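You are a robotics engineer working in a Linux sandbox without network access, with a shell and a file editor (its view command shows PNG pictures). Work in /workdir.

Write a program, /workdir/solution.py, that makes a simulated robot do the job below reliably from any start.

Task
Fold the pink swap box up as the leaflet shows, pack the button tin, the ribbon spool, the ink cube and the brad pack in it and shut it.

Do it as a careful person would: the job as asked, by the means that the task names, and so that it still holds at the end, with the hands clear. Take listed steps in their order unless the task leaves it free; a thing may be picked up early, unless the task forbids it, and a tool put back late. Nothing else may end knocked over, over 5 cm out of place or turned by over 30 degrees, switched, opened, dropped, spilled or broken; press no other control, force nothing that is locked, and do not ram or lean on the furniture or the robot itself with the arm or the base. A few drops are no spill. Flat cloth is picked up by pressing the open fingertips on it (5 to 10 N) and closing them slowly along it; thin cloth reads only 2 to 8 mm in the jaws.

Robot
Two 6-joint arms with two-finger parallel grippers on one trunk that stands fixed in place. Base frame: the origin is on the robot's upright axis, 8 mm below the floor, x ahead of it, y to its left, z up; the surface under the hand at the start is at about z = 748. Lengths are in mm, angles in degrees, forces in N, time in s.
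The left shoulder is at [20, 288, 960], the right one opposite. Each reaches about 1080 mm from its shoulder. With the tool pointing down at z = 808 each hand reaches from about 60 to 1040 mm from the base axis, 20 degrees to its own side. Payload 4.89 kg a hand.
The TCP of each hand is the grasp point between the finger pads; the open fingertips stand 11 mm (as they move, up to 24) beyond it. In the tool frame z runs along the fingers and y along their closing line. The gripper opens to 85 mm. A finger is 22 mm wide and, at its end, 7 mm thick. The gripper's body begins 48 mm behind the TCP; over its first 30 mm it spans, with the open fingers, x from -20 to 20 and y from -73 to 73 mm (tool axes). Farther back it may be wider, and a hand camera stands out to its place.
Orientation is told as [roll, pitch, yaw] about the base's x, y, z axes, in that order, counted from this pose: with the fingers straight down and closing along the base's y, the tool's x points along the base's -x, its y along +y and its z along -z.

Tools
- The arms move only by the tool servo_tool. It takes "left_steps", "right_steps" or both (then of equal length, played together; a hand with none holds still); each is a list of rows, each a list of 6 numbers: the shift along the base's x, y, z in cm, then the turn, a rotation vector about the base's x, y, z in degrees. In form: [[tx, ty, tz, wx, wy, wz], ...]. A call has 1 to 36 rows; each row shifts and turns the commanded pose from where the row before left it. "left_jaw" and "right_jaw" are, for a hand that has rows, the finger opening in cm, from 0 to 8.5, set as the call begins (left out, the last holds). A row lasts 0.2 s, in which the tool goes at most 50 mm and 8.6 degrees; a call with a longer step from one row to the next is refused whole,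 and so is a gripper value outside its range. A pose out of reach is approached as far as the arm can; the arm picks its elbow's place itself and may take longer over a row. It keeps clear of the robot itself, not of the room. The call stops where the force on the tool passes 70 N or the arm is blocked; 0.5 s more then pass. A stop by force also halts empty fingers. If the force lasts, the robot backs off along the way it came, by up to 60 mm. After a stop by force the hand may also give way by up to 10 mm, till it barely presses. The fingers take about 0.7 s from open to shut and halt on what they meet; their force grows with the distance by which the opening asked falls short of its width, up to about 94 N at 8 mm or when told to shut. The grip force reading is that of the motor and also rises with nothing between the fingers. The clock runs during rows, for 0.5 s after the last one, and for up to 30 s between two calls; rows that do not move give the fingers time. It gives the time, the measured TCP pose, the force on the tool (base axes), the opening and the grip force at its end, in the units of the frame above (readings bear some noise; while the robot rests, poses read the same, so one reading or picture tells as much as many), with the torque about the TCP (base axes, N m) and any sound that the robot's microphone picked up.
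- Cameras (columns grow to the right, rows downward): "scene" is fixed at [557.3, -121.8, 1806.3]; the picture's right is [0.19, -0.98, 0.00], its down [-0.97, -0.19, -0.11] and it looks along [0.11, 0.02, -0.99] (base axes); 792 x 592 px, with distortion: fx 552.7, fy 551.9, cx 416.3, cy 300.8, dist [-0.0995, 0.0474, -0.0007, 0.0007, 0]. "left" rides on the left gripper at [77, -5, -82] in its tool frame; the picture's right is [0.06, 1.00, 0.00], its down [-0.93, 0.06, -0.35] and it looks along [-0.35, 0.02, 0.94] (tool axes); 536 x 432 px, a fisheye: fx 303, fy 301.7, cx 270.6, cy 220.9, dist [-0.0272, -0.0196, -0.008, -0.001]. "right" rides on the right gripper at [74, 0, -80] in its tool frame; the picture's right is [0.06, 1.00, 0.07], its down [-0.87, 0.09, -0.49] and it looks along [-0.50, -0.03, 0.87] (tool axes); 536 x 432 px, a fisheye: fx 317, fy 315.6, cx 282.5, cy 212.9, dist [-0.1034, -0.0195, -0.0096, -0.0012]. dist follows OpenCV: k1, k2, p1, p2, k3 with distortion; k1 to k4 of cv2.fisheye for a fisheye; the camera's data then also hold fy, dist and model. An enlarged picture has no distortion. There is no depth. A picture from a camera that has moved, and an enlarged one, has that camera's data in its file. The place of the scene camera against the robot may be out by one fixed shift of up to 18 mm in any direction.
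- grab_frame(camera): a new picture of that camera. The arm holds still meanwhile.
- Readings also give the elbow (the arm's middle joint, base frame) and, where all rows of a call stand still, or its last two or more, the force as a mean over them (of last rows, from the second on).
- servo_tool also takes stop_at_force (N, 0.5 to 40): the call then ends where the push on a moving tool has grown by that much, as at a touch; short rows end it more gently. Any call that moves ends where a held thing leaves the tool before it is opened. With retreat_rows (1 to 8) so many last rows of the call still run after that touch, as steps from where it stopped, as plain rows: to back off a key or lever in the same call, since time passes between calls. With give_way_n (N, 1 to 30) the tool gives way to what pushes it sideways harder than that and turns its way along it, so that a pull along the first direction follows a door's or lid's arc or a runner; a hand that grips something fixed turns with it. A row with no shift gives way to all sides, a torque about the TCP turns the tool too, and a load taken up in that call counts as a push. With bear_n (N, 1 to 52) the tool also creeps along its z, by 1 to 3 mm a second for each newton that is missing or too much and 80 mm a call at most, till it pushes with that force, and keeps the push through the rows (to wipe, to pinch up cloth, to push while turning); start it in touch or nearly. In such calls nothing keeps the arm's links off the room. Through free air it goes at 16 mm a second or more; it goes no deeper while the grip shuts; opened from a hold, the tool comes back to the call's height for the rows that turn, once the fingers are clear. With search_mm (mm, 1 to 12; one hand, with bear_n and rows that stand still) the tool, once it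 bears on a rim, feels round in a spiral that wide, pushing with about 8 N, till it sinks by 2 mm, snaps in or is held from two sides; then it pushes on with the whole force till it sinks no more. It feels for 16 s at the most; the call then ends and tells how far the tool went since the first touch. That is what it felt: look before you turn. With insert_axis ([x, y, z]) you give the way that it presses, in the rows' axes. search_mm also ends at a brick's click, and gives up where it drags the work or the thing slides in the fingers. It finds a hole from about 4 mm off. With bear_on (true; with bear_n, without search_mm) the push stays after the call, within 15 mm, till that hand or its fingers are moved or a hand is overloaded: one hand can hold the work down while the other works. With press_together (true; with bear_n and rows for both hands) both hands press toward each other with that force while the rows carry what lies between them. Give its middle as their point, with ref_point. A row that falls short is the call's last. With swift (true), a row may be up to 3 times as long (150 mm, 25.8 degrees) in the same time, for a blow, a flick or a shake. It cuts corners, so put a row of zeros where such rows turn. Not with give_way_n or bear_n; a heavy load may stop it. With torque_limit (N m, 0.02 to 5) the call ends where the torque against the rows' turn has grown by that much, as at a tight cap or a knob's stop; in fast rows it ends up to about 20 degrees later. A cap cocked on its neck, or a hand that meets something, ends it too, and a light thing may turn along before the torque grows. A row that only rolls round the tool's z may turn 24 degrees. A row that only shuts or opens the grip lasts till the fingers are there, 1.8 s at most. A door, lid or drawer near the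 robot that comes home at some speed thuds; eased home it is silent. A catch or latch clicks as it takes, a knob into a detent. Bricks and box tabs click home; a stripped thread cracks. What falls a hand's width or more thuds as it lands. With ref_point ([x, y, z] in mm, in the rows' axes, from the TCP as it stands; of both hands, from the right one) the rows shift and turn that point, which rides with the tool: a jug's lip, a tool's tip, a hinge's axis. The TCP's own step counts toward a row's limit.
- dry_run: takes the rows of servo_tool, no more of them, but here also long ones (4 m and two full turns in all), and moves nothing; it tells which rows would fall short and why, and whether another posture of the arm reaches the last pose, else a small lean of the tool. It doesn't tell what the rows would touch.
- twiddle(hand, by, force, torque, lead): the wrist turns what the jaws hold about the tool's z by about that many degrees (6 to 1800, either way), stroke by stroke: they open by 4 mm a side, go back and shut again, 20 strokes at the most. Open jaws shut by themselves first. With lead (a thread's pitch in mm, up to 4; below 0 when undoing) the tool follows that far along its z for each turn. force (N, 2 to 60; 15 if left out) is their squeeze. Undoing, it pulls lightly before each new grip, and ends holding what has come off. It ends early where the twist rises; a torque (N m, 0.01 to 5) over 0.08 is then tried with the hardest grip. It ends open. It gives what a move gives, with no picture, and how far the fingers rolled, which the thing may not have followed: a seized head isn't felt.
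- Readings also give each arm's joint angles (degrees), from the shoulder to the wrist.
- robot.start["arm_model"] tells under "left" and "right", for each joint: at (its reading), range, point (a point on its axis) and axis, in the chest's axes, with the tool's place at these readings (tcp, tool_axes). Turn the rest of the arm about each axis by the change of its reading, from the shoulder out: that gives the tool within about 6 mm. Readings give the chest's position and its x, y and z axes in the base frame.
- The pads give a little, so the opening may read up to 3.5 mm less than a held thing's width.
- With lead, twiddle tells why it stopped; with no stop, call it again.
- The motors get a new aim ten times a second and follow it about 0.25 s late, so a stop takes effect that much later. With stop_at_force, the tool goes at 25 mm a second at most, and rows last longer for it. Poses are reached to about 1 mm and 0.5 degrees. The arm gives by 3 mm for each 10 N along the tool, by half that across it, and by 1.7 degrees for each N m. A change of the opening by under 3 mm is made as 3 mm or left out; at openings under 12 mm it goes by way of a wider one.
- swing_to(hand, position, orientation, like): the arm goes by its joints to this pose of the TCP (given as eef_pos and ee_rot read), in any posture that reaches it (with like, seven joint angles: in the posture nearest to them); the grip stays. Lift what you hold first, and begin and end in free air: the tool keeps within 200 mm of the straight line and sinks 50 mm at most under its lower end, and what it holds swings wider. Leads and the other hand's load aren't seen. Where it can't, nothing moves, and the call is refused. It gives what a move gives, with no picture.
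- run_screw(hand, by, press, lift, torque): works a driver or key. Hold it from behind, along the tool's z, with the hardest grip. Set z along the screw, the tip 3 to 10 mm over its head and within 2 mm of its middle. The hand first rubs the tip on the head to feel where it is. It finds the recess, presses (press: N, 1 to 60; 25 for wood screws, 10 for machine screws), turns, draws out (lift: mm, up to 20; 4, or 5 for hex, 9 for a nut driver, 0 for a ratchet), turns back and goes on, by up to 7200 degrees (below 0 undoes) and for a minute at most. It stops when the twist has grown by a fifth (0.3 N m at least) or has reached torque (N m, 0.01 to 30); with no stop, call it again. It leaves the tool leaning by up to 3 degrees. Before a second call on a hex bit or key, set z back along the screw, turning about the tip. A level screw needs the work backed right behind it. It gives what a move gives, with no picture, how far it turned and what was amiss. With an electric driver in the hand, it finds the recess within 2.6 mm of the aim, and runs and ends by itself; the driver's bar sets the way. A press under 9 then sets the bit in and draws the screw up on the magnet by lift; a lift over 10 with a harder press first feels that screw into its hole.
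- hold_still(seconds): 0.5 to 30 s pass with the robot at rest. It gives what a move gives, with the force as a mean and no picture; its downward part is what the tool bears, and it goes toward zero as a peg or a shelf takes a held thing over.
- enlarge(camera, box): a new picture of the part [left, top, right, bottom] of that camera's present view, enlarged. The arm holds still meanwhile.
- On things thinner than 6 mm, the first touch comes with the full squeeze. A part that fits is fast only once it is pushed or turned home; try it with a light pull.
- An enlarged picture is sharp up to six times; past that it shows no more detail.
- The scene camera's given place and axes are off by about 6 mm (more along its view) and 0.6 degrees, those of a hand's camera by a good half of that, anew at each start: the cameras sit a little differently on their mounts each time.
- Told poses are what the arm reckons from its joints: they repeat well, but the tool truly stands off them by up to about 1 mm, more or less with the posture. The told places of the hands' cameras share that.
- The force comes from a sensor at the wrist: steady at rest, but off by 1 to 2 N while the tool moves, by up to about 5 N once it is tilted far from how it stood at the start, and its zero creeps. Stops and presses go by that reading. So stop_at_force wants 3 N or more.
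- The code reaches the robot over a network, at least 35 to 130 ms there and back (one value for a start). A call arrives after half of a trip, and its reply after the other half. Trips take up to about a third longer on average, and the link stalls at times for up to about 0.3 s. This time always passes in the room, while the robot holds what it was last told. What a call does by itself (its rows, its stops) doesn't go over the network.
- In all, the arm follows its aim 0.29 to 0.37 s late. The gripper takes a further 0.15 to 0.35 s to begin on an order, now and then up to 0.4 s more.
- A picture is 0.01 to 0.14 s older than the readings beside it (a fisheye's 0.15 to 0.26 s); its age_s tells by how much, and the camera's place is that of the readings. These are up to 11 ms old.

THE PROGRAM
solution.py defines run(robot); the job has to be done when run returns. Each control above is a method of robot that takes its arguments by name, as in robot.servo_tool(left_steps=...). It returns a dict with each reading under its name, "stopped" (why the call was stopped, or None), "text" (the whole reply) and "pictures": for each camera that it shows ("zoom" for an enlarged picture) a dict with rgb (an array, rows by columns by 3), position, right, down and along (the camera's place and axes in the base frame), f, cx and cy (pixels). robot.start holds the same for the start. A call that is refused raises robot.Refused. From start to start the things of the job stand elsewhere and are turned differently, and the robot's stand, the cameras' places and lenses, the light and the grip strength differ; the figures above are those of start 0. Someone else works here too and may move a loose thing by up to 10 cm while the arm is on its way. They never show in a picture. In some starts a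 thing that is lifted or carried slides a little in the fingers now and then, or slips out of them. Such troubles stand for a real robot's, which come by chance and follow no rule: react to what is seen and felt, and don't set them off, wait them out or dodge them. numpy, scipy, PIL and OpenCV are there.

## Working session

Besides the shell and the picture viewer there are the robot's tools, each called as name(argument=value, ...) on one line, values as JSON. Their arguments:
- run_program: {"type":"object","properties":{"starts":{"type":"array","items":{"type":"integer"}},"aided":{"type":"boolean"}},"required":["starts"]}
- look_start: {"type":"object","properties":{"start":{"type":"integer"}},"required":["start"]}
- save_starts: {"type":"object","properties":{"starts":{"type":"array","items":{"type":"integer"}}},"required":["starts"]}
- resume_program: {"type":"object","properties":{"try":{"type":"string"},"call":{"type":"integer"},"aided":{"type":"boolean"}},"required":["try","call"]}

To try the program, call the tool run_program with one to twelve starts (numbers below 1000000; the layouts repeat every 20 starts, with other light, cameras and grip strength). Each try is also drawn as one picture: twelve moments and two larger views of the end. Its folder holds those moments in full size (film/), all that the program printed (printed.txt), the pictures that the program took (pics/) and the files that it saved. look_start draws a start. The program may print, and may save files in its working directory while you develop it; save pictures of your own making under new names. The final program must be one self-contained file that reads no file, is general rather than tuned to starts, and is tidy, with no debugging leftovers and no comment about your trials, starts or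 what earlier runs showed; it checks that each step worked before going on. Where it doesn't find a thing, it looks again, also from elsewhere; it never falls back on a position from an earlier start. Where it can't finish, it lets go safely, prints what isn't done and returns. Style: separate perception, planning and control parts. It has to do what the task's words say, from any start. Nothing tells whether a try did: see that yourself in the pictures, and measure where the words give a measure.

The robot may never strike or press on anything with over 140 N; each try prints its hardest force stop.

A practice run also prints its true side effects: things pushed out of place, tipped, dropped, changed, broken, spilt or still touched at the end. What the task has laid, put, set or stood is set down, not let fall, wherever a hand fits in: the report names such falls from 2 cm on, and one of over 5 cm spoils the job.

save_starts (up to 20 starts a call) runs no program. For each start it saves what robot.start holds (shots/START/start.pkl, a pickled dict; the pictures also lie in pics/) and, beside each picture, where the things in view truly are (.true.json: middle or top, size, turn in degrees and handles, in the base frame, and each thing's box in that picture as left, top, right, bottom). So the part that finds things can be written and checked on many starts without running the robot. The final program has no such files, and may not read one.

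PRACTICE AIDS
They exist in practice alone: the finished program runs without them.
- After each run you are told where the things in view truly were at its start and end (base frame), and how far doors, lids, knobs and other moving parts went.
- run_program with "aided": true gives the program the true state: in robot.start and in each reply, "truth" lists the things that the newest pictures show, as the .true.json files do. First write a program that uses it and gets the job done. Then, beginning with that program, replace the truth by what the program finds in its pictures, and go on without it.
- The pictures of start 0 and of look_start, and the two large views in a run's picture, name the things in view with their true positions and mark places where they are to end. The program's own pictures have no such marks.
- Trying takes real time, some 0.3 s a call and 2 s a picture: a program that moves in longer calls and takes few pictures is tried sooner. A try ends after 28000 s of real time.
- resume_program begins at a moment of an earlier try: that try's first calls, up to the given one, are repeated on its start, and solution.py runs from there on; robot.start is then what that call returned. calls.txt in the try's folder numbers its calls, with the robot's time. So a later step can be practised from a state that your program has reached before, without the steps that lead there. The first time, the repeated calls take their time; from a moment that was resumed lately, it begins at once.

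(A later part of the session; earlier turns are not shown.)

```bash
cd /workdir && ls && wc -l src/* && cat src/00_head.py src/10_models.py
```

```text
__pycache__
dev
last.sh
mk.sh
mock.sh
p.sh
pics
rs.sh
runs
shots
solution.py
src
start0
  111 src/00_head.py
  204 src/10_models.py
  101 src/20_see.py
  204 src/21_seebox.py
  110 src/22_seethings.py
  288 src/30_routes.py
  244 src/40_plan.py
  161 src/50_rig.py
   38 src/55_eyes.py
  396 src/60_job.py
 1857 total
"""Fold the pink swap box as its leaflet shows, pack the four supplies in it and shut it.

Parts: geometry, models (box and arms), perception, planning, control, and the job itself.
Lengths are in mm, angles in degrees, forces in N. A pose is a 4 x 4 matrix in the base frame.
"""
import contextlib
import functools
import itertools
import re
from collections import namedtuple

import cv2
import numpy as np
from scipy import ndimage
from scipy.spatial import cKDTree
from scipy.spatial.transform import Rotation


class Trouble(Exception):
    """The job cannot go on."""


class Blocked(Exception):
    """A step did not go as planned; it may be tried again after a fresh look."""


# ======================================================================================
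# Geometry
# ======================================================================================

X, Y, Z = np.eye(3)
DOWN = np.diag([-1.0, 1.0, -1.0, 1.0])


def unit(vector):
    vector = np.asarray(vector, float)
    return vector / np.maximum(np.linalg.norm(vector, axis=-1, keepdims=True), 1e-9)


def cos(degrees):
    return np.cos(np.radians(degrees))


def sin(degrees):
    return np.sin(np.radians(degrees))


def atan2(y, x):
    return np.degrees(np.arctan2(y, x))


def wrap(degrees):
    return (degrees + 180) % 360 - 180


def shift(x=0.0, y=0.0, z=0.0):
    pose = np.eye(4)
    pose[:3, 3] = x, y, z
    return pose


def turn(axis, degrees=1.0):
    pose = np.eye(4)
    pose[:3, :3] = cv2.Rodrigues(np.radians(degrees) * np.asarray(axis, float))[0]
    return pose


def tilt(degrees, toward=0.0):
    """The turn that makes the z axis lean toward a bearing in the xy plane."""
    return turn([-sin(toward), cos(toward), 0], degrees)


def carry(pose, points):
    return np.asarray(points, float) @ pose[:3, :3].T + pose[:3, 3]


def inverse(pose):
    return np.linalg.inv(pose)


def difference(start, end):
    """The shift and the rotation vector that lead from one pose to another."""
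    spin = Rotation.from_matrix(end[:3, :3] @ start[:3, :3].T).as_rotvec(degrees=True)
    return end[:3, 3] - start[:3, 3], spin


def steps(first, last, stride):
    """Even steps from first to last, both included, none longer than stride."""
    return np.linspace(first, last, max(2, int(np.ceil(abs(last - first) / stride)) + 1))


def circle(radius):
    bearings = np.arange(0, 360, 15)[:, None]
    return radius * (cos(bearings) * X + sin(bearings) * Y)


def along_outline(corners, stride):
    """Points round a closed polygon."""
    corners = np.asarray(corners, float)
    sides = zip(corners, np.roll(corners, -1, axis=0))
    return np.vstack([np.linspace(a, b, int(np.linalg.norm(b - a) / stride) + 1, endpoint=False)
                      for a, b in sides])


def outside(corners, points):
    """How far points lie outside a convex, anticlockwise polygon; below 0 within it."""
    runs = unit(np.roll(corners, -1, axis=0) - corners)
    outward = np.stack([runs[:, 1], -runs[:, 0]], axis=1)
    return (points[..., :2] @ outward.T - (corners * outward).sum(axis=1)).max(axis=-1)


# ======================================================================================
# Model of the box
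# ======================================================================================

CARD = 3.0
SIDES = ("left side", "right side")
EARS = ("left front ear", "left back ear", "right front ear", "right back ear")
WINGS = ("left wing", "right wing")

# In the flat blank x runs to its right side and y to the lid, from the middle of the base.
# A panel leaves its hinge along its bearing and ends at its length.
Panel = namedtuple("Panel", "parent hinge bearing length outline")


def blank_panels():
    def mirrored(points):
        return [(-x, y) for x, y in reversed(points)]

    middle = {
        "base": (None, 0.0, 0, 0.0, [(91.5, -81.5), (91.5, 81.5)]),
        "front wall": ("base", -81.5, -90, 50.2, [(92.5, -131.7), (92.5, -81.5)]),
        "wall top": ("front wall", -131.7, -90, 6.6, [(89.0, -138.3), (89.5, -131.7)]),
        "inner wall": ("wall top", -138.3, -90, 47.2, [(85.4, -185.5), (89.0, -138.3)]),
        "back wall": ("base", 81.5, 90, 50.3, [(92.5, 81.5), (92.5, 131.8)]),
        "lid": ("back wall", 131.8, 90, 152.8, [(87.0, 131.8), (87.0, 284.6)]),
        "flap": ("lid", 284.6, 90, 42.2, [(82.5, 284.6), (70.0, 326.8)]),
    }
    ear = [(95.5, 78.3), (139.7, 78.3), (139.7, 118.5), (129.5, 137.4), (95.5, 137.4)]
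    wing = [(87.0, 138.0), (96.0, 139.3), (103.5, 144.0), (111.0, 153.0), (121.0, 168.0),
            (129.2, 184.0), (129.2, 261.5), (87.0, 279.0)]
    side = [(91.5, -78.3), (141.8, -78.3), (141.8, 78.3), (91.5, 78.3)]
    paired = {
        "side": ("base", (91.5, 0.0), 0, 50.3, side),
        "front ear": ("side", (91.5, -78.3), -90, 59.1, [(x, -y) for x, y in reversed(ear)]),
        "back ear": ("side", (91.5, 78.3), 90, 59.1, ear),
        "wing": ("lid", (87.0, 220.0), 0, 42.2, wing),
    }
    panels = {name: Panel(parent, (0.0, y), bearing, length, np.array(half + mirrored(half)))
              for name, (parent, y, bearing, length, half) in middle.items()}
    for name, (parent, (x, y), bearing, length, outline) in paired.items():
        left, right = SIDES if parent == "side" else (parent, parent)
        panels["left " + name] = Panel(left, (-x, y), 180 - bearing, length,
                                       np.array(mirrored(outline)))
        panels["right " + name] = Panel(right, (x, y), bearing, length, np.array(outline))
    return panels


PANELS = blank_panels()


def on_panel(name, points, margin=0.0):
    """Which points of the flat blank lie on this panel."""
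    return outside(PANELS[name].outline, points) <= margin


def panel_points(name, stride=12.0):
    corners = PANELS[name].outline
    low, high = corners.min(axis=0), corners.max(axis=0)
    grid = np.mgrid[low[0]:high[0]:stride, low[1]:high[1]:stride].reshape(2, -1).T
    points = np.vstack([grid[on_panel(name, grid, -stride / 3)], along_outline(corners, stride)])
    return np.column_stack([points, np.zeros(len(points))])


PANEL_POINTS = {name: panel_points(name) for name in PANELS}
HINGES = {name: shift(*panel.hinge) @ turn(Z, panel.bearing) for name, panel in PANELS.items()}


class Box:
    """Where the box stands (x, y, table height, yaw) and how far each panel is folded."""

    def __init__(self, x, y, z, yaw):
        self.place = np.array([x, y, z, yaw], float)
        self.folds = {name: 0.0 for name in PANELS if name != "base"}

    @property
    def pose(self):
        return shift(*self.place[:3]) @ turn(Z, self.place[3])

    def folded(self, folds):
        box = Box(*self.place)
        box.folds = {**self.folds, **folds}
        return box

    def moved(self, x=0.0, y=0.0, yaw=0.0):
        box = self.folded({})
        box.place += x, y, 0.0, yaw
        return box

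    def hinge(self, name):
        """A panel's hinge: x as the unfolded panel would lie, y along the crease, z inside."""
        return self.sheet(PANELS[name].parent) @ HINGES[name]

    def sheet(self, name):
        """The pose that carries a panel's middle plane from the flat blank to where it is."""
        if name == "base":
            return self.pose @ shift(z=CARD / 2)
        return self.hinge(name) @ turn(Y, -self.folds[name]) @ inverse(HINGES[name])

    def points(self, names=PANELS):
        return np.vstack([carry(self.sheet(name), PANEL_POINTS[name]) for name in names])

    def raised_points(self):
        points = self.points()
        return points[points[:, 2] > self.place[2] + 2 * CARD]


# ======================================================================================
# Model of the arms
# ======================================================================================

HANDS = ("left", "right")
OTHER = {"left": "right", "right": "left"}
OPEN = 85.0
HALF_WIDTH, THICKNESS = 11.0, 7.0


def fingertip(gap):
    """How far the fingertips stand beyond the TCP at this opening."""
    return float(np.interp(gap, [0, 20, 40, 60, 75, 85], [23.7, 23.9, 22.2, 18.8, 14.8, 11.0]))


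def gripper_balls(gap):
    """Balls (x, y, z, radius) in the tool frame that stand for the gripper and the last link."""
    tip = fingertip(gap)
    finger = [(gap / 2 + 2, tip - 11, 11), (gap / 2 + 3, tip - 28, 11), (gap / 2 + 17, tip - 54, 20),
              (42 + gap / 8, -58, 22)]
    balls = [(0, side * y, z, radius) for y, z, radius in finger for side in (-1, 1)]
    balls += [(78, 0, -92, 26), (45, 0, -100, 20), (-45, 0, -92, 22)]
    balls += [(0, 0, z, 42) for z in (-85, -120, -160, -200, -240, -270)]
    return np.array(balls, float)


class Arm:
    """Kinematics of one six-joint arm in its elbow-up posture; the right mirrors the left."""

    UPPER, FORE, OFFSET, WRIST, TOOL = 425.0, 392.0, 133.7, 100.0, 242.0

    def __init__(self, hand, start):
        model = start["arm_model"][hand]
        self.shoulder = np.add(start["chest position"], model["point"][0])
        self.limits = np.delete(np.array(model["range"]), 2, axis=0)
        self.mirror = np.array([1.0, 1.0 if hand == "left" else -1.0, 1.0])

    def solve(self, poses):
        """Joint angles, the spare reach and the links' places for an array of poses."""
        poses = np.asarray(poses)
        along, camera = poses[..., :3, 2] * self.mirror, poses[..., :3, 0] * self.mirror
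        wrist = (poses[..., :3, 3] - self.shoulder) * self.mirror - self.TOOL * along
        radius = np.maximum(np.hypot(wrist[..., 0], wrist[..., 1]), self.OFFSET)
        swing = -atan2(wrist[..., 1], wrist[..., 0]) - np.degrees(np.arcsin(self.OFFSET / radius))
        ahead = np.stack([cos(swing), -sin(swing), 0 * swing], axis=-1)
        across = np.cross(Z, ahead)
        link = unit(np.cross(along, across))
        knee = wrist - self.WRIST * link
        out, up = (knee * ahead).sum(-1), knee[..., 2]
        span = np.hypot(out, up)
        bend = (span ** 2 - self.UPPER ** 2 - self.FORE ** 2) / (2 * self.UPPER * self.FORE)
        bend = np.degrees(np.arccos(np.clip(bend, -1, 1)))
        rise = atan2(out, up) - atan2(self.FORE * sin(bend), self.UPPER + self.FORE * cos(bend))
        nod = rise + bend + atan2(link[..., 2], (link * ahead).sum(-1))
        wag = np.degrees(np.arccos(np.clip(-(along * across).sum(-1), -1, 1)))
        roll = atan2((np.cross(link, camera) * along).sum(-1), -(link * camera).sum(-1))
        elbow = self.UPPER * (sin(rise)[..., None] * ahead + cos(rise)[..., None] * Z)
        joints = np.stack([swing, rise, bend, nod, wag, roll], axis=-1)
        return joints, self.UPPER + self.FORE - span, (elbow, knee, link, across)

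    def orientation(self, joints):
        swing, rise, bend, nod, wag, roll = joints
        pose = (turn(Z, -swing) @ turn(Y, rise + bend - nod) @ turn(X, wag - 90) @ turn(Z, roll)
                @ DOWN)
        flip = np.diag([*self.mirror, 1.0])
        return flip @ pose @ flip

    def ease(self, poses):
        """The least margin (mm or degrees) to the arm's limits along a path; below 0 it fails."""
        joints, spare, _ = self.solve(poses)
        margin = np.minimum(joints - self.limits[:, 0], self.limits[:, 1] - joints).min(axis=-1) - 4
        margin = np.minimum(margin, 72 - np.abs(joints[..., 4] - 90))
        margin = np.minimum(margin, spare - 8).min(axis=-1)
        leap = np.abs(np.diff(joints, axis=-2, prepend=joints[..., :1, :])).max(axis=(-1, -2))
        return np.where(leap > 150, np.minimum(margin, -50.0), margin)

    def balls(self, poses, gap):
        """Centres and radii of the balls that stand for the whole arm at each pose."""
        poses = np.asarray(poses)
        elbow, knee, link, across = self.solve(poses)[2]
        end = knee + self.OFFSET * across
        links = [(knee + d * link, 42) for d in (50, 0, -25)]
        links += [(knee + d * across, 42) for d in (60, 110, 155)]
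        links += [(end + (elbow - end) * k / 7 - 7 * across, 44 + 3 * k) for k in range(1, 8)]
        links += [(elbow * k / 4 - 138 * across, 70) for k in range(5)]
        centres = np.stack([centre for centre, _ in links], axis=-2) * self.mirror + self.shoulder
        own = gripper_balls(gap)
        hand = np.einsum("...ij,kj->...ki", poses[..., :3, :3], own[:, :3]) + poses[..., None, :3, 3]
        return (np.concatenate([hand, centres], axis=-2),
                np.concatenate([own[:, 3], [radius for _, radius in links]]))

    def glide(self, start, end, count):
        """A straight way on which the tool turns the way round that the joints allow."""
        first, last = self.solve([start, end])[0]
        return [shift(*(start + k * (end - start))[:3, 3]) @ self.orientation(first + k * (last - first))
                for k in np.arange(1, count + 1) / count]
```

```bash
cd /workdir && cat src/30_routes.py
```

```text
# ======================================================================================
# Planning: the fingers' routes
# ======================================================================================
# A route maps names to legs in the order in which they run. Creases spring back by about
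# two fifths, so each one is bent well past square and held there for some seconds.

Leg = namedtuple("Leg", "poses gap stride swing dwell push", defaults=(45.0, 8.0, 0.0, 0.0))
ACROSS = turn(Z, 90)
UPRIGHT = {"back wall": 90.0, "lid": 0.0}
LID_AT_REST = {"back wall": 34.0, "lid": 4.0, "flap": 68.0}
TUCK = steps(60.0, 76.0, 2.0)
SLOTS = dict(zip(SUPPLIES, itertools.product((-1, 1), (-25.0, 39.0))))


def touch(frame, point, facing=np.eye(4), spot=(0.0, 0.0, 0.0), gap=0.0):
    """The tool pose that puts a spot of the fingers on a point of the frame.

    The spot is counted from the middle of the fingertips, with y along the closing line and z
    toward the wrist; facing turns these axes against the frame's.
    """
    return frame @ shift(*point) @ facing @ shift(-spot[0], -spot[1], fingertip(gap) - spot[2]) @ DOWN


def above(pose, height):
    return shift(z=height) @ pose


def behind(pose, distance):
    return pose @ shift(z=-distance)


def sweep(hinge, facing, radius, angles, along=0.0):
    """Poses in which the shut fingertips push a panel's outer face round its hinge."""
    poses = []
    for angle in angles:
        panel = hinge @ turn(Y, -angle)
        corner = np.clip(5 * facing[:3, :3].T @ panel[:3, 2], -1, 1) * (HALF_WIDTH, THICKNESS, 0)
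        poses.append(touch(np.eye(4), carry(panel, (radius, along, -CARD / 2)), facing, corner))
    return poses


def bearing_of(frame):
    return turn(Z, atan2(frame[1, 0], frame[0, 0]))


def walk_route(floor, length, gap, roll, hand):
    """Get a flat edge off the table: one finger rubs it up, the other takes it over from below.

    Returns the legs and a function that places the second finger's corner in the hinge's plane.
    """
    half, skew, push = gap / 2 + THICKNESS, 5.0 * 74 / (gap + 14), 4.5
    rise = 2 * half * sin(roll) + 0.6
    edge = np.sqrt(length ** 2 - rise ** 2) - push

    def pose(point, yaw, tip, finger, up=0.0):
        facing = turn(Z, hand * yaw) @ turn(X, hand * tip)
        return touch(floor, point, facing, (-HALF_WIDTH, hand * finger * half, up), gap)

    def first(out, height, yaw=skew, tip=0.0):
        return pose((out, hand * half, height), yaw, tip, 1)

    def second(out, height, up=0.0, level=False):
        return pose((out, spot[1], height), *((0, 0) if level else (-skew, roll)), -1, up)

    spot = edge, hand * half * (1 - 2 * cos(roll)), 0.6
    return {
        "near": Leg([first(length + 5, 95), first(length + 5, 6)], gap),
        "land": Leg([first(length + 5, -2)] * 2, gap, 3.0, push=3.5),
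        "slide": Leg([first(length - push, -2)] * 2, gap, 3.0, push=7.0),
        "rub": Leg([first(edge, rise, skew, roll), first(edge, rise, 0, roll), second(edge, 0.6)],
                   gap, 4.0, 2.5),
    }, second


def side_routes(box, name, bend, dwell):
    hinge, fold = box.hinge(name), box.folds[name]
    floor, facing = hinge @ shift(z=-CARD / 2), bearing_of(hinge)
    ahead = sweep(hinge, facing, 40, steps(max(30, fold - 25), bend, 16))
    back = sweep(hinge, facing, 40, steps(bend - 17, 70, 20))
    finish = {"bend": Leg(ahead, 0.0, dwell=dwell), "leave": Leg(back + [above(back[-1], 60)], 0.0)}
    beside = touch(floor, (60, 0, 10))
    if fold > 20:
        yield {"near": Leg([above(beside, 85), beside], 0.0), **finish}
        return
    for hand in (1, -1):
        route, finger = walk_route(floor, PANELS[name].length, 60.0, 4.5, hand)
        arc = [finger(46 * cos(angle), 46 * sin(angle) - 5) for angle in (20, 30, 45, 60)]
        yield {**route, "raise": Leg(arc, 60.0, 8.0), "regrip": Leg([beside] * 2, 0.0), **finish}


def ear_routes(box, name, bend):
    """Sweep an upright ear round with the flank of the shut fingers."""
    hinge, leans = box.hinge(name), [tilt(0)] + [tilt(14, toward) for toward in (0, 60, -60, 180)]

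    def pushing(facing, angle):
        ear = hinge @ turn(Y, -angle)
        flank = 12.5 + 36 * max(facing[:3, 2] @ ear[:3, 2], 0)
        return touch(np.eye(4), carry(ear, (42, 14 * np.sign(hinge[2, 1]), -CARD / 2 - flank)), facing)

    for lean, yaw in itertools.product(leans, (0, 90)):
        facing = bearing_of(box.hinge(PANELS[name].parent)) @ lean @ turn(Z, yaw)
        ahead = [pushing(facing, angle) for angle in steps(box.folds[name] - 20, bend, 16)]
        back = [pushing(facing, angle) for angle in steps(bend - 20, 68, 25)]
        yield {"near": Leg([above(ahead[0], 80), ahead[0]], 0.0, 30.0),
               "bend": Leg(ahead[1:], 0.0, dwell=5.0),
               "leave": Leg(back + [above(back[-1], 80)], 0.0)}


def front_raise_routes(box):
    floor = box.hinge("front wall") @ shift(z=-CARD / 2)
    over = [(53.5, 74), (30.5, 86), (2.5, 90), (-21.5, 84), (-35.5, 70), (-40.5, 56)]
    for hand in (1, -1):
        route, finger = walk_route(floor, 104.0, 42.0, 8.0, hand)
        arc = [finger(*point) for point in ((93.5, 14), (86.5, 28), (76.5, 48))]
        roll = [finger(*point, level=True) for point in over]
        yield {**route,
               "raise": Leg(arc + roll, 42.0, 12.0, 4.0, 3.0),
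               "leave": Leg(roll[-2:0:-1] + [finger(70, 80, level=True), finger(75, 125, level=True)],
                            42.0, 22.0)}


def front_tuck_routes(box):
    """Roll the wall top and the inner wall over the ears, then squeeze the tabs into their slots."""
    floor = box.hinge("front wall") @ shift(z=-CARD / 2)

    def inner_pad(out, height, gap, lean):
        return touch(floor, (out, 0, height), tilt(lean) @ ACROSS, (0, gap / 2, 0), gap)

    def pushing(wall, over):
        top = min(90, max(over / 2, over - 12))
        shape = box.folded({"front wall": wall, "wall top": top, "inner wall": over - top})
        out, _, height = carry(inverse(floor) @ shape.sheet("inner wall"), (0, -176.3, -CARD / 2))
        return inner_pad(out + 3, height, 55.0, 20)

    out, _, height = carry(inverse(floor) @ box.sheet("inner wall"), (0, -185.5, 0))
    start = max(out + 45, 45), min(height - 14, 75)
    route = {"near": Leg([inner_pad(start[0], 135, 55.0, 20), inner_pad(*start, 55.0, 20)], 55.0),
             "roll": Leg([pushing(*bend) for bend in ((45, 42), (60, 55), (75, 70), (87, 85), (88, 100))],
                         55.0, 10.0)}
    for gap, stages in ((45, ((42, 20), (34, 15), (26, 10))), (35, ((21, 5),)), (27, ((17, 0),)),
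                        (19, ((14, 0),)), (12, ((14, 0),)), (8, ((14, 0),))):
        poses = [inner_pad(2 - gap, height, gap, lean) for height, lean in stages]
        route[f"squeeze {gap}"] = Leg(poses + poses[-1:], gap, 8.0)
    route["open"] = Leg(poses * 2, 25.0)
    route["leave"] = Leg([above(poses[-1], 75)], 25.0)
    yield route


def back_routes(box):
    floor = box.hinge("back wall") @ shift(z=-CARD / 2)
    way = (8, 242), (15, 243.5), (25, 244.5), (35, 245), (50, 243), (65, 238), (80, 232), (92, 230)
    for hand in (1, -1):
        route, finger = walk_route(floor, 245.8, 60.0, 12.0, hand)
        arc = [finger(radius * cos(angle), radius * sin(angle), 14) for angle, radius in way]
        back = [finger(230 * cos(angle), 230 * sin(angle), 14) for angle in (75, 60, 45, 35)]
        yield {**route,
               "raise": Leg(arc, 60.0, 20.0, 4.0, 2.0),
               "leave": Leg(back + [finger(240, 130), finger(240, 210)], 60.0)}


def lid_routes(box):
    """Push the half-raised lid upright with one open finger and pinch it from above."""
    hinge = box.hinge("back wall")
    out, _, height = carry(inverse(hinge) @ box.sheet("flap"), (0, 326.8, 0))
    rest = atan2(height, out)

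    def hooking(angle, clear=0.0):
        return touch(hinge, (245 * cos(angle) + clear, 0, 245 * sin(angle)), ACROSS, (0, -OPEN / 2, 25), OPEN)

    hold = touch(hinge, (0, 0, 181), ACROSS)
    yield {"near": Leg([above(hooking(rest, 14), 75), hooking(rest, 14)], OPEN),
           "raise": Leg([hooking(angle) for angle in steps(rest, 80, 8)], OPEN, 25.0),
           "narrow": Leg([above(hold, 35)] * 3, 16.0, 4.0),
           "lower": Leg([hold], 16.0, 12.0),
           "pinch": Leg([hold] * 3, 0.0)}


def spin_leg(box, pose, yaw, move):
    """Slide the held box, then turn it about the middle of its base."""
    grip = inverse(box.pose) @ pose
    return Leg([box.moved(*move[:2], part).pose @ grip for part in steps(0, yaw, 7.9)], 0.0, 15.0)


def wing_routes(box, name, bend):
    hinge = box.hinge(name)
    for lean in (55, 65):
        facing = bearing_of(hinge) @ tilt(lean) @ ACROSS
        ahead = sweep(hinge, facing, 34, steps(box.folds[name] - 25, bend, 16))
        back = sweep(hinge, facing, 34, steps(bend - 20, 70, 25))
        yield {"near": Leg([behind(ahead[0], 90), ahead[0]], 0.0),
               "bend": Leg(ahead[1:], 0.0, dwell=5.0),
               "leave": Leg(back + [behind(back[-1], 110)], 0.0)}


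def flap_bend_route(box, pose):
    """Slide the pinch up from the lid to the flap and break the flap's crease by swinging the lid back."""
    names, pinch = ("back wall", "lid", "flap"), above(pose, 36)
    grip = inverse(box.sheet("flap")) @ pinch

    def swing(first, last):
        return [box.folded(dict(zip(names, folds))).sheet("flap") @ grip
                for folds in np.linspace(first, last, 14)]

    bent, eased = (8, 16, 118), (64, 16, 60)
    back = swing(bent, eased)[1::2] + swing(eased, (36, 16, 66))[4::3]
    return {"loosen": Leg([pose] * 2, 12.0),
            "slide": Leg([pinch], 12.0, 12.0),
            "pinch": Leg([pinch] * 3, 0.0),
            "bend": Leg(swing([box.folds[name] for name in names], bent), 0.0, dwell=4.0),
            "back": Leg(back, 0.0),
            "open": Leg(back[-1:] * 2, 60.0),
            "leave": Leg([behind(back[-1], 80)], 60.0)}


def shut_routes(box):
    """Swing the lid over with one open finger, so that the other comes to stand behind the back wall."""
    back, hinge = box.hinge("back wall"), box.folded(UPRIGHT).hinge("lid")
    out, _, height = carry(inverse(back) @ box.sheet("lid"), (0, 284.6, 0))
    rest, radius, span = atan2(height, out), np.hypot(out, height), OPEN + THICKNESS

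    def hooking(angle, clear=0.0):
        point = radius * cos(angle) + clear, 0, radius * sin(angle)
        return touch(back, point, tilt(15) @ ACROSS, (0, OPEN / 2 + 12, 24), OPEN)

    def pushing(fold, reach=None):
        lean = np.interp(fold, (0, TUCK[0], 90), (15, 38, 9))
        reach = reach or (span * cos(lean) - 3) / sin(fold)
        point = carry(inverse(back) @ hinge @ turn(Y, -fold), (reach, 0, -CARD / 2))
        return touch(back, point, tilt(lean) @ ACROSS, (0, OPEN / 2 + THICKNESS, 0), OPEN)

    rise = [hooking(angle) for angle in np.arange(rest, 86, 9)]
    over = [pushing(fold, 128 - 0.7 * fold) for fold in steps(max(5, rest - 85), TUCK[0] - 8, 8)]
    down = [pushing(fold) for fold in steps(TUCK[-1], 90, 3)]
    yield {"near": Leg([above(hooking(rest, 18), 110), hooking(rest, 18)], OPEN),
           "swing": Leg(rise + over + [pushing(TUCK[0])], OPEN, 22.0),
           "enter": Leg([pushing(fold) for fold in TUCK], OPEN),
           "down": Leg(down, OPEN),
           "leave": Leg([shift(*(out * back[:3, 0] + up * Z)) @ down[-1] for out, up in ((8, 25), (90, 130))],
                        OPEN, 30.0)}


def tuck_route(box, hold):
    """From its hold on the front wall, the other hand bends the flap in and leads it behind that wall."""
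    facing = hold @ DOWN
    facing[:3, 3] = 0
    aside = carry(inverse(box.pose) @ hold, (0, 0, fingertip(0)))[0]

    def pushing(lid, flaps):
        return sweep(box.folded({"back wall": 88.5, "lid": lid + 1.5}).hinge("flap"), facing, 27, flaps, -aside)

    lead = [pushing(lid, [124])[0] for lid in TUCK]
    press = touch(box.pose, (aside, -52, 53), turn(Z, -box.place[3]) @ facing)
    away = shift(*(-22 * box.pose[:3, 1] + 12 * Z)) @ lead[-1]
    return {"near": Leg([behind(hold, 30), behind(hold, 70), *pushing(TUCK[0], [box.folds["flap"] - 25])], 0.0),
            "bend": Leg(pushing(TUCK[0], steps(box.folds["flap"] - 10, 124, 10)), 0.0),
            "enter": Leg(lead, 0.0),
            "away": Leg([away, above(away, 35)], 0.0, 15.0),
            "press": Leg([above(press, 30), above(press, 8), above(press, 3), above(press, -3)], 0.0, 30.0),
            "leave": Leg([above(press, 10), behind(press, 120)], 0.0)}


def base_holds(box):
    """Poses in which shut fingertips stand on the base."""
    grid = itertools.product((-42, 0, 42), (-36, 0, 36), (18, 28, 38), range(0, 360, 45), range(0, 360, 90))
    return np.array([touch(box.pose, (x, y, CARD + HALF_WIDTH * sin(lean) * (1 if roll % 180 == 0 else 0.64)),
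                           turn(Z, toward) @ tilt(lean) @ turn(Z, roll))
                     for x, y, lean, toward, roll in grid])


def wall_holds(box):
    """Poses in which the end of the shut fingers bears on the front wall's outer top edge."""
    grid = itertools.product((-20, 0, 20), (30, 36), (0, 180))
    return np.array([touch(box.pose, (x, -83, 53), turn(Z, -90) @ tilt(lean) @ ACROSS, (0, -2, 0)) @ turn(Z, roll)
                     for x, lean, roll in grid])


def grips(box, item):
    """Pairs of poses in which to take a supply and to set it down in its corner of the box."""
    kind = SUPPLIES[item.name]
    side, row = SLOTS[item.name]
    slot = box.pose @ shift(side * (52 - kind.width / 2), row, CARD)
    turns = range(0, 360, 30 if kind.round else 90 if kind.width == kind.length else 180)
    for cant, lean, yaw, facing in itertools.product((0, 10, -10), (0, 13, -13, 26, -26), turns, (90, 270)):
        grip = touch(np.eye(4), (0, 0, 3.5 + HALF_WIDTH * abs(sin(lean))), tilt(lean), gap=kind.width)
        take = shift(*item.place) @ turn(Z, item.yaw + yaw) @ turn(X, cant) @ grip
        yield above(take, 30 * abs(sin(cant))), slot @ turn(Z, facing) @ grip
```

```bash
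cd /workdir && cat src/60_job.py
```

```text
# ======================================================================================
# The job
# ======================================================================================

WORK_AREA = 650.0, 0.0, 745.0
TRIES = 5
ANY_FOLD = range(0, 126, 2)
FRONT = "front wall", "wall top", "inner wall"
FRONT_AT_REST = {"front wall": 50.0, "wall top": 38.0}
LID_SCAN = {"back wall": range(0, 94, 3), "lid": range(-2, 100, 3)}


class Bench:
    """What is known of the things on the table, kept up to date by looking."""

    def __init__(self, rig, planner):
        self.rig, self.planner, self.eyes = rig, planner, Eyes(rig)
        self.box, self.leaflet, self.items = Box(*WORK_AREA, 0.0), None, {}

    @property
    def table(self):
        return self.box.place[2]

    def go(self, goals):
        self.rig.travel(goals, dict.fromkeys(goals, OPEN))

    def park(self, aside=210.0):
        self.go({hand: self.planner.park(hand, self.table, aside) for hand in HANDS})

    def find_blank(self):
        views = list(self.eyes.first.values())
        for aside in (210.0, 480.0, None):
            box = search_box(self.box, [view for view in views if view.camera == "scene"], 450, range(0, 360, 4))
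            self.eyes.learn_pink(box, views)
            box = BoxFit(box, views, height=10, mounts=self.eyes.mounts).run((20, 14, 8, 5, 3))
            if agreement(box, views) > SURE:
                self.box = box
                return
            if aside:
                self.eyes.mounts.update({camera: np.zeros(6) for camera in self.eyes.mounts})
                self.park(aside)
                views = [self.eyes.grab(camera) for camera in self.eyes.mounts]
        raise Trouble("the flat box is not to be seen")

    def calibrate(self):
        """Learn how the cameras sit, from views of the blank with one hand turned both ways."""
        hand, views = self.planner.nearest(self.box.place), []
        for _ in range(3):
            views = self.look()
            for yaw in (-85, 85):
                self.go({hand: self.planner.overhead(hand, self.box.place, yaw),
                         OTHER[hand]: self.planner.home(OTHER[hand], self.box.place, 330)})
                views.append(self.eyes.grab(hand))
            self.eyes.learn_pink(self.box, views)
            before = dict(self.eyes.mounts)
            box = BoxFit(self.box, views, height=0.3, mounts=before).run((14, 8, 5, 3, 3))
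            if min(agreement(box, [view]) for view in views) > SURE:
                self.box = box
                return
            self.eyes.mounts.update(before)
        raise Trouble("the cameras do not agree on where the box is")

    def look(self, *scans, hands=HANDS, back=190.0):
        """Measure the box anew, from farther off if the first pictures do not show it."""
        for farther, margin in ((0, 45.0), (90, 150.0), (200, 200.0)):
            self.go({hand: self.planner.home(hand, self.box.place, back + farther, 295 + farther / 3)
                     for hand in hands})
            around = (self.box.points()[::5, None] + circle(margin)).reshape(-1, 3)
            views = [self.eyes.grab(camera, around) for camera in ("scene", *hands)]
            found = track_box(self.box, views, scans)
            if found:
                self.box = found
                return views
        raise Trouble("the box is not to be seen")

    def glance(self, hands):
        """A last look from where the hands are; gives the small correction that it calls for."""
        views = [self.eyes.grab(hand) for hand in hands]
        found = BoxFit(self.box, views).run((5, 3))
        if agreement(found, views) < 0.4 or np.abs(found.place - self.box.place).max() > 5:
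            raise Blocked("the box is no longer where it was")
        return found.pose @ inverse(self.box.pose)

    def spot(self, name, view, centre, half):
        """Look for a supply about a place, and note where it is."""
        level = CARD if self.in_box(centre) else BOARD
        item = find_item(view, name, np.array([*centre[:2], self.table + level]), half)
        if item:
            self.items[name] = item
        return item

    def in_box(self, place):
        return bool(on_panel("base", carry(inverse(self.box.pose), place[:3])))

    def survey(self):
        """Find the leaflet and all supplies, with the arms in various places if need be."""
        self.leaflet, self.items = None, {}
        for aside in (210.0, 480.0, 340.0):
            self.park(aside)
            for camera in ("scene", *HANDS):
                view = self.eyes.grab(camera)
                if self.leaflet is None and camera == "scene":
                    self.leaflet, scene = find_leaflet(view, self.box), view
                for name in reversed(SUPPLIES):
                    near = [item.place for item in self.items.values()]
                    if name not in self.items and not (near and self.spot(name, view, np.mean(near, axis=0), 190)):
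                        self.spot(name, view, self.box.place, 600)
                if self.leaflet is not None and len(self.items) == len(SUPPLIES):
                    return scene
        raise Trouble("the leaflet or one of the supplies is not to be seen")


class Job:
    def __init__(self, robot):
        self.rig = Rig(robot)
        self.planner = Planner(self.rig.arms)
        self.bench = Bench(self.rig, self.planner)

    @property
    def box(self):
        return self.bench.box

    def expect(self, folds):
        self.bench.box = self.box.folded(folds)

    def steps(self):
        """Each step with its name; a step is given its count of earlier tries and tells if it is done."""
        yield "find the box", self.get_ready
        for side in SIDES:
            yield f"raise the {side}", functools.partial(self.raise_side, side)
        for ear in EARS:
            yield f"fold in the {ear}", functools.partial(self.fold_ear, ear)
        for side in SIDES:
            yield f"square the {side}", functools.partial(self.square_side, side)
        yield "raise the front wall", self.raise_front
        yield "lock the front wall over the ears", self.lock_front
        yield "raise the back wall", self.raise_back
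        yield "fold the lid's wings and flap", self.shape_lid
        for name in SUPPLIES:
            yield f"pack the {name}", functools.partial(self.pack, name)
        yield "shut the box", self.shut

    def attempt(self, step):
        reason = "it did not come out right"
        for tries in range(TRIES):
            try:
                if step(tries):
                    return
            except Blocked as hitch:
                reason = str(hitch)
                self.rig.withdraw(self.bench.table + 200)
                self.bench.look(*self.unsure)
        raise Trouble(reason)

    # ---- moves that several steps share

    def drag(self, move):
        """Slide the box by a fingertip on its base, which also tells the table's height."""
        hand = self.planner.nearest(self.box.place)
        spot = carry(self.box.pose, (0, 20, CARD))
        pose = self.planner.overhead(hand, spot, 0, fingertip(0))
        self.rig.travel({hand: above(pose, HOVER), OTHER[hand]: self.planner.home(OTHER[hand], spot, 330)},
                        {hand: 0.0})
        self.rig.press(hand, pose, 8.0)
        height = self.rig.pose(hand)[2, 3] - fingertip(0) - CARD
        self.rig.move({hand: [shift(*move) @ self.rig.aims[hand]]}, stride=10.0)
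        self.rig.move({hand: [above(self.rig.aims[hand], 12), above(self.rig.aims[hand], HOVER)]})
        self.bench.box = self.box.moved(*move[:2])
        return height

    def make_room(self, edges, *choices):
        move = self.planner.roomier(self.box, edges, choices)
        if move.any():
            self.drag(move)
            self.bench.look()

    def take_places(self, routes, holds, keep_off, depth=14.0):
        """One hand pins the box down while the other comes to the start of the best route."""
        stage = self.planner.pair(self.box, either_way(routes), holds, keep_off)
        if stage.score < -12:
            raise Blocked("the arms have no room for it")
        worker, holder, first = stage.worker, OTHER[stage.worker], next(iter(stage.route.values()))
        self.rig.travel({worker: first.poses[0], holder: hover(stage.hold)},
                        {worker: first.gap, holder: 0.0})
        correction = self.bench.glance(HANDS)
        stage = stage._replace(route=corrected(stage.route, correction), hold=correction @ stage.hold)
        self.rig.press(holder, stage.hold, depth)
        return stage

    def release(self, stage):
        self.rig.move({OTHER[stage.worker]: [above(stage.hold, 8), hover(stage.hold)]})

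    def work(self, routes, *passing):
        """Run one of the routes on the pinned box, whose panels pass through the given folds."""
        keep_off = np.vstack([self.box.folded(folds).raised_points() for folds in ({}, *passing)])
        stage = self.take_places(routes, base_holds(self.box), keep_off)
        self.rig.follow(stage.worker, stage.route)
        self.release(stage)
        return stage.worker

    def check(self, folds):
        self.expect(folds)
        self.bench.look(*self.unsure)
        return self.box.folds

    # ---- the steps

    def get_ready(self, tries):
        self.unsure = []
        self.bench.find_blank()
        scene = self.bench.survey()
        self.bench.look()
        self.box.place[2] = self.drag(np.zeros(3))
        self.bench.calibrate()
        board = find_board(scene, self.box, self.bench.items.values())
        self.planner.furnish(self.box, self.bench.leaflet, board)
        return True

    def raise_side(self, side, tries):
        self.unsure = [{side: ANY_FOLD}] + [{name: range(-60, 40, 2)} for name in family([side])[1:]]
        again = self.box.folds[side] > 60
        flat = [name for name in SIDES if self.box.folds[name] < 60]
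        self.make_room(flat, *(side_routes(self.box, name, 167, 0.0) for name in flat))
        self.work(side_routes(self.box, side, 167 + 3 * again, 6.0 + 4 * again), {side: 90}, {side: 160})
        return self.check({side: 93.0})[side] > 88

    def fold_ear(self, ear, tries):
        self.unsure = [{ear: ANY_FOLD}]
        bend = 150 + 8 * (self.box.folds[ear] > 60)
        self.work(ear_routes(self.box, ear, bend), *({ear: fold} for fold in (90, 120, 150)))
        return self.check({ear: 86.0})[ear] >= 80

    def square_side(self, side, tries):
        self.unsure = []
        if self.box.folds[side] < 89:
            self.work(side_routes(self.box, side, 99, 3.0))
            self.check({side: 90.0})
        return self.box.folds[side] > 86.5

    def raise_front(self, tries):
        self.unsure = [{"front wall": range(0, 96, 4), "wall top": range(0, 96, 4)}]
        self.make_room(["inner wall"], front_raise_routes(self.box), front_tuck_routes(self.box.folded(FRONT_AT_REST)))
        self.work(front_raise_routes(self.box), {"front wall": 90}, {"front wall": 90, "wall top": 80})
        return self.check(FRONT_AT_REST)["front wall"] > 35

    def lock_front(self, tries):
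        self.unsure = [{"front wall": range(42, 96, 4), "wall top": (range(36, 90, 12)),
                        "inner wall": range(0, 100, 8)}]
        self.work(front_tuck_routes(self.box), *(dict(zip(FRONT, (90, 90, fold))) for fold in (0, 45)))
        folds = self.check(dict(zip(FRONT, (90.0, 84.0, 96.0))))
        return folds["front wall"] > 84

    def raise_back(self, tries):
        self.unsure = [{"back wall": range(0, 64, 2), "lid": range(-4, 24, 2)}]
        self.make_room(["flap"], back_routes(self.box))
        self.work(back_routes(self.box), {"back wall": 85, "lid": 15})
        return self.check({"back wall": 34.0, "lid": 2.0})["back wall"] > 22

    def spin(self, hand, rate):
        pose, move = self.rig.aims[hand], self.planner.roomier(self.box, radius=170.0)
        yaw = self.planner.spin(self.box, hand, pose, move, rate)
        self.rig.follow(hand, {"spin": spin_leg(self.box, pose, yaw, move)})
        self.bench.box = self.box.moved(*move[:2], yaw)

    def shape_lid(self, tries):
        """One hand holds the lid upright and turns the box so that the other can get at each wing."""
        self.unsure = [LID_SCAN] + [{name: ANY_FOLD} for name in (*WINGS, "flap")]
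        if self.box.folds["flap"] < 40:
            hand = self.work(lid_routes(self.box), UPRIGHT)
            if self.rig.gap(hand) < 1.0:
                raise Blocked("the fingers missed the lid")
            self.bench.box = self.box.moved(*(-9 * self.box.pose[:2, 1]))
            self.expect({"back wall": 80.0, "lid": 10.0})
            self.bench.go({OTHER[hand]: self.planner.home(OTHER[hand], self.box.place, 330)})
            for wing in WINGS:
                self.fold_wing(hand, wing)
            self.fold_flap(hand)
        return self.check(LID_AT_REST)["flap"] >= 40

    def fold_wing(self, hand, wing):
        worker = OTHER[hand]

        def stage(box, pose, bend=163):
            return self.planner.beside(box, either_way(wing_routes(box, wing, bend)), worker, pose)

        def rate(box, pose):
            best = stage(box, pose)
            yield best.score
            yield self.planner.passage(box, worker, best.route["near"].poses[0], pose)

        for bend in (163, 168, 171):
            if self.box.folds[wing] > 87:
                return
            self.spin(hand, rate)
            route = stage(self.box, self.rig.aims[hand], bend).route
            self.rig.travel({worker: route["near"].poses[0]}, {worker: 0.0})
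            self.rig.follow(worker, route)
            self.expect({wing: 91.0})
            self.bench.look({wing: ANY_FOLD}, hands=[worker], back=330)
        if self.box.folds[wing] < 80:
            raise Blocked(f"the {wing} does not stay folded")

    def fold_flap(self, hand):
        def stage(box, pose):
            return self.planner.pair(box, [flap_bend_route(box, pose)], base_holds(box), box.raised_points(), [hand])

        def rate(box, pose):
            rest = box.folded(LID_AT_REST)
            yield self.planner.card_room(rest)
            best = stage(box, pose)
            yield best.score
            yield self.planner.passage(box, OTHER[hand], hover(best.hold), pose)
            yield self.planner.pair(rest, either_way(shut_routes(rest)), wall_holds(rest), np.zeros((0, 3))).score

        self.spin(hand, rate)
        self.bench.look(hands=[OTHER[hand]], back=330)
        best = stage(self.box, self.rig.aims[hand])
        self.rig.travel({OTHER[hand]: hover(best.hold)}, {OTHER[hand]: 0.0})
        self.rig.press(OTHER[hand], best.hold, 14.0)
        self.rig.follow(hand, best.route)
        self.release(best)

    def pack(self, name, tries):
        self.unsure = []
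        self.planner.furnish(self.box, self.bench.leaflet)
        if tries:
            self.bench.survey()
        hand, route = self.hover_over(name)
        self.rig.move({hand: route["take"].poses[:1] * 2}, {hand: route["take"].gap})
        if self.rig.lower(hand, route["take"].poses[1], 6.0):
            raise Blocked(f"the fingers met something on their way down to the {name}")
        self.rig.grip(hand, SUPPLIES[name].width)
        self.rig.move({hand: route["carry"].poses})
        if not self.rig.holding(hand):
            raise Blocked(f"the {name} slipped out of the fingers")
        self.rig.move({hand: route["put"].poses[:1]}, stride=20.0)
        self.rig.lower(hand, route["put"].poses[1], 4.0)
        self.rig.jaws(hand, self.rig.gap(hand) + 8, 3)
        self.rig.move({hand: route["leave"].poses})
        self.rig.jaws(hand, OPEN)
        slot = route["put"].poses[1][:3, 3]
        return self.bench.spot(name, self.bench.eyes.grab(hand), slot, 25) is not None

    def hover_over(self, name):
        """Bring a hand over a supply and look again, till it is seen to lie still."""
        for _ in range(4):
            item = self.bench.items[name]
            others = [other for other in self.bench.items.values() if other is not item]
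            score, hand, route, _ = self.planner.fetch(self.box, item, others)
            if score < -25:
                raise Blocked(f"no hand can get at the {name}")
            self.bench.go({hand: route["near"].poses[0],
                           OTHER[hand]: self.planner.park(OTHER[hand], self.bench.table, 480)})
            self.rig.move({hand: route["near"].poses[1:] * 2})
            seen = self.bench.spot(name, self.bench.eyes.grab(hand), item.place, 140)
            if seen is None:
                raise Blocked(f"the {name} is no longer where it was")
            period = 90 if SUPPLIES[name].width == SUPPLIES[name].length else 180
            twist = (seen.yaw - item.yaw + period / 2) % period - period / 2
            if np.linalg.norm(seen.place - item.place) < 10 and abs(twist) < 12:
                correction = shift(*seen.place) @ turn(Z, twist) @ shift(*-item.place)
                route["carry"].poses[0] = correction @ route["carry"].poses[0]
                return hand, {**route, **corrected({"take": route["take"]}, correction)}
        raise Blocked(f"the {name} does not lie still")

    def shut(self, tries):
        self.unsure = [LID_SCAN]
        self.bench.look()
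        stage = self.take_places(shut_routes(self.box), wall_holds(self.box), np.zeros((0, 3)), 5.0)
        lid, tuck = stage.route, tuck_route(self.box, stage.hold)
        worker, helper = stage.worker, OTHER[stage.worker]
        self.rig.follow(worker, lid, "near", "swing")
        self.rig.follow(helper, tuck, "near", "bend")
        self.rig.play({worker: lid["enter"].poses, helper: tuck["enter"].poses})
        self.rig.follow(helper, tuck, "away")
        self.rig.follow(worker, lid, "down")
        if self.rig.force(worker)[2] > 15:
            raise Blocked("the lid does not go in")
        self.rig.follow(helper, tuck, "press")
        self.rig.follow(worker, lid, "leave")
        self.rig.follow(helper, tuck, "leave")
        folds = self.check({"back wall": 88.0, "lid": 94.0})
        return folds["back wall"] > 80 and folds["back wall"] + folds["lid"] > 176


def run(robot):
    job = Job(robot)
    steps_left = list(job.steps())
    try:
        while steps_left:
            job.attempt(steps_left[0][1])
            steps_left.pop(0)
        print("The box is folded, packed and shut.")
    except (Trouble, Blocked, robot.Refused) as trouble:
        job.rig.withdraw(job.bench.table + 250)
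        print(f"Stopped: {trouble}. Not done: " + "; ".join(name for name, _ in steps_left) + ".")
```

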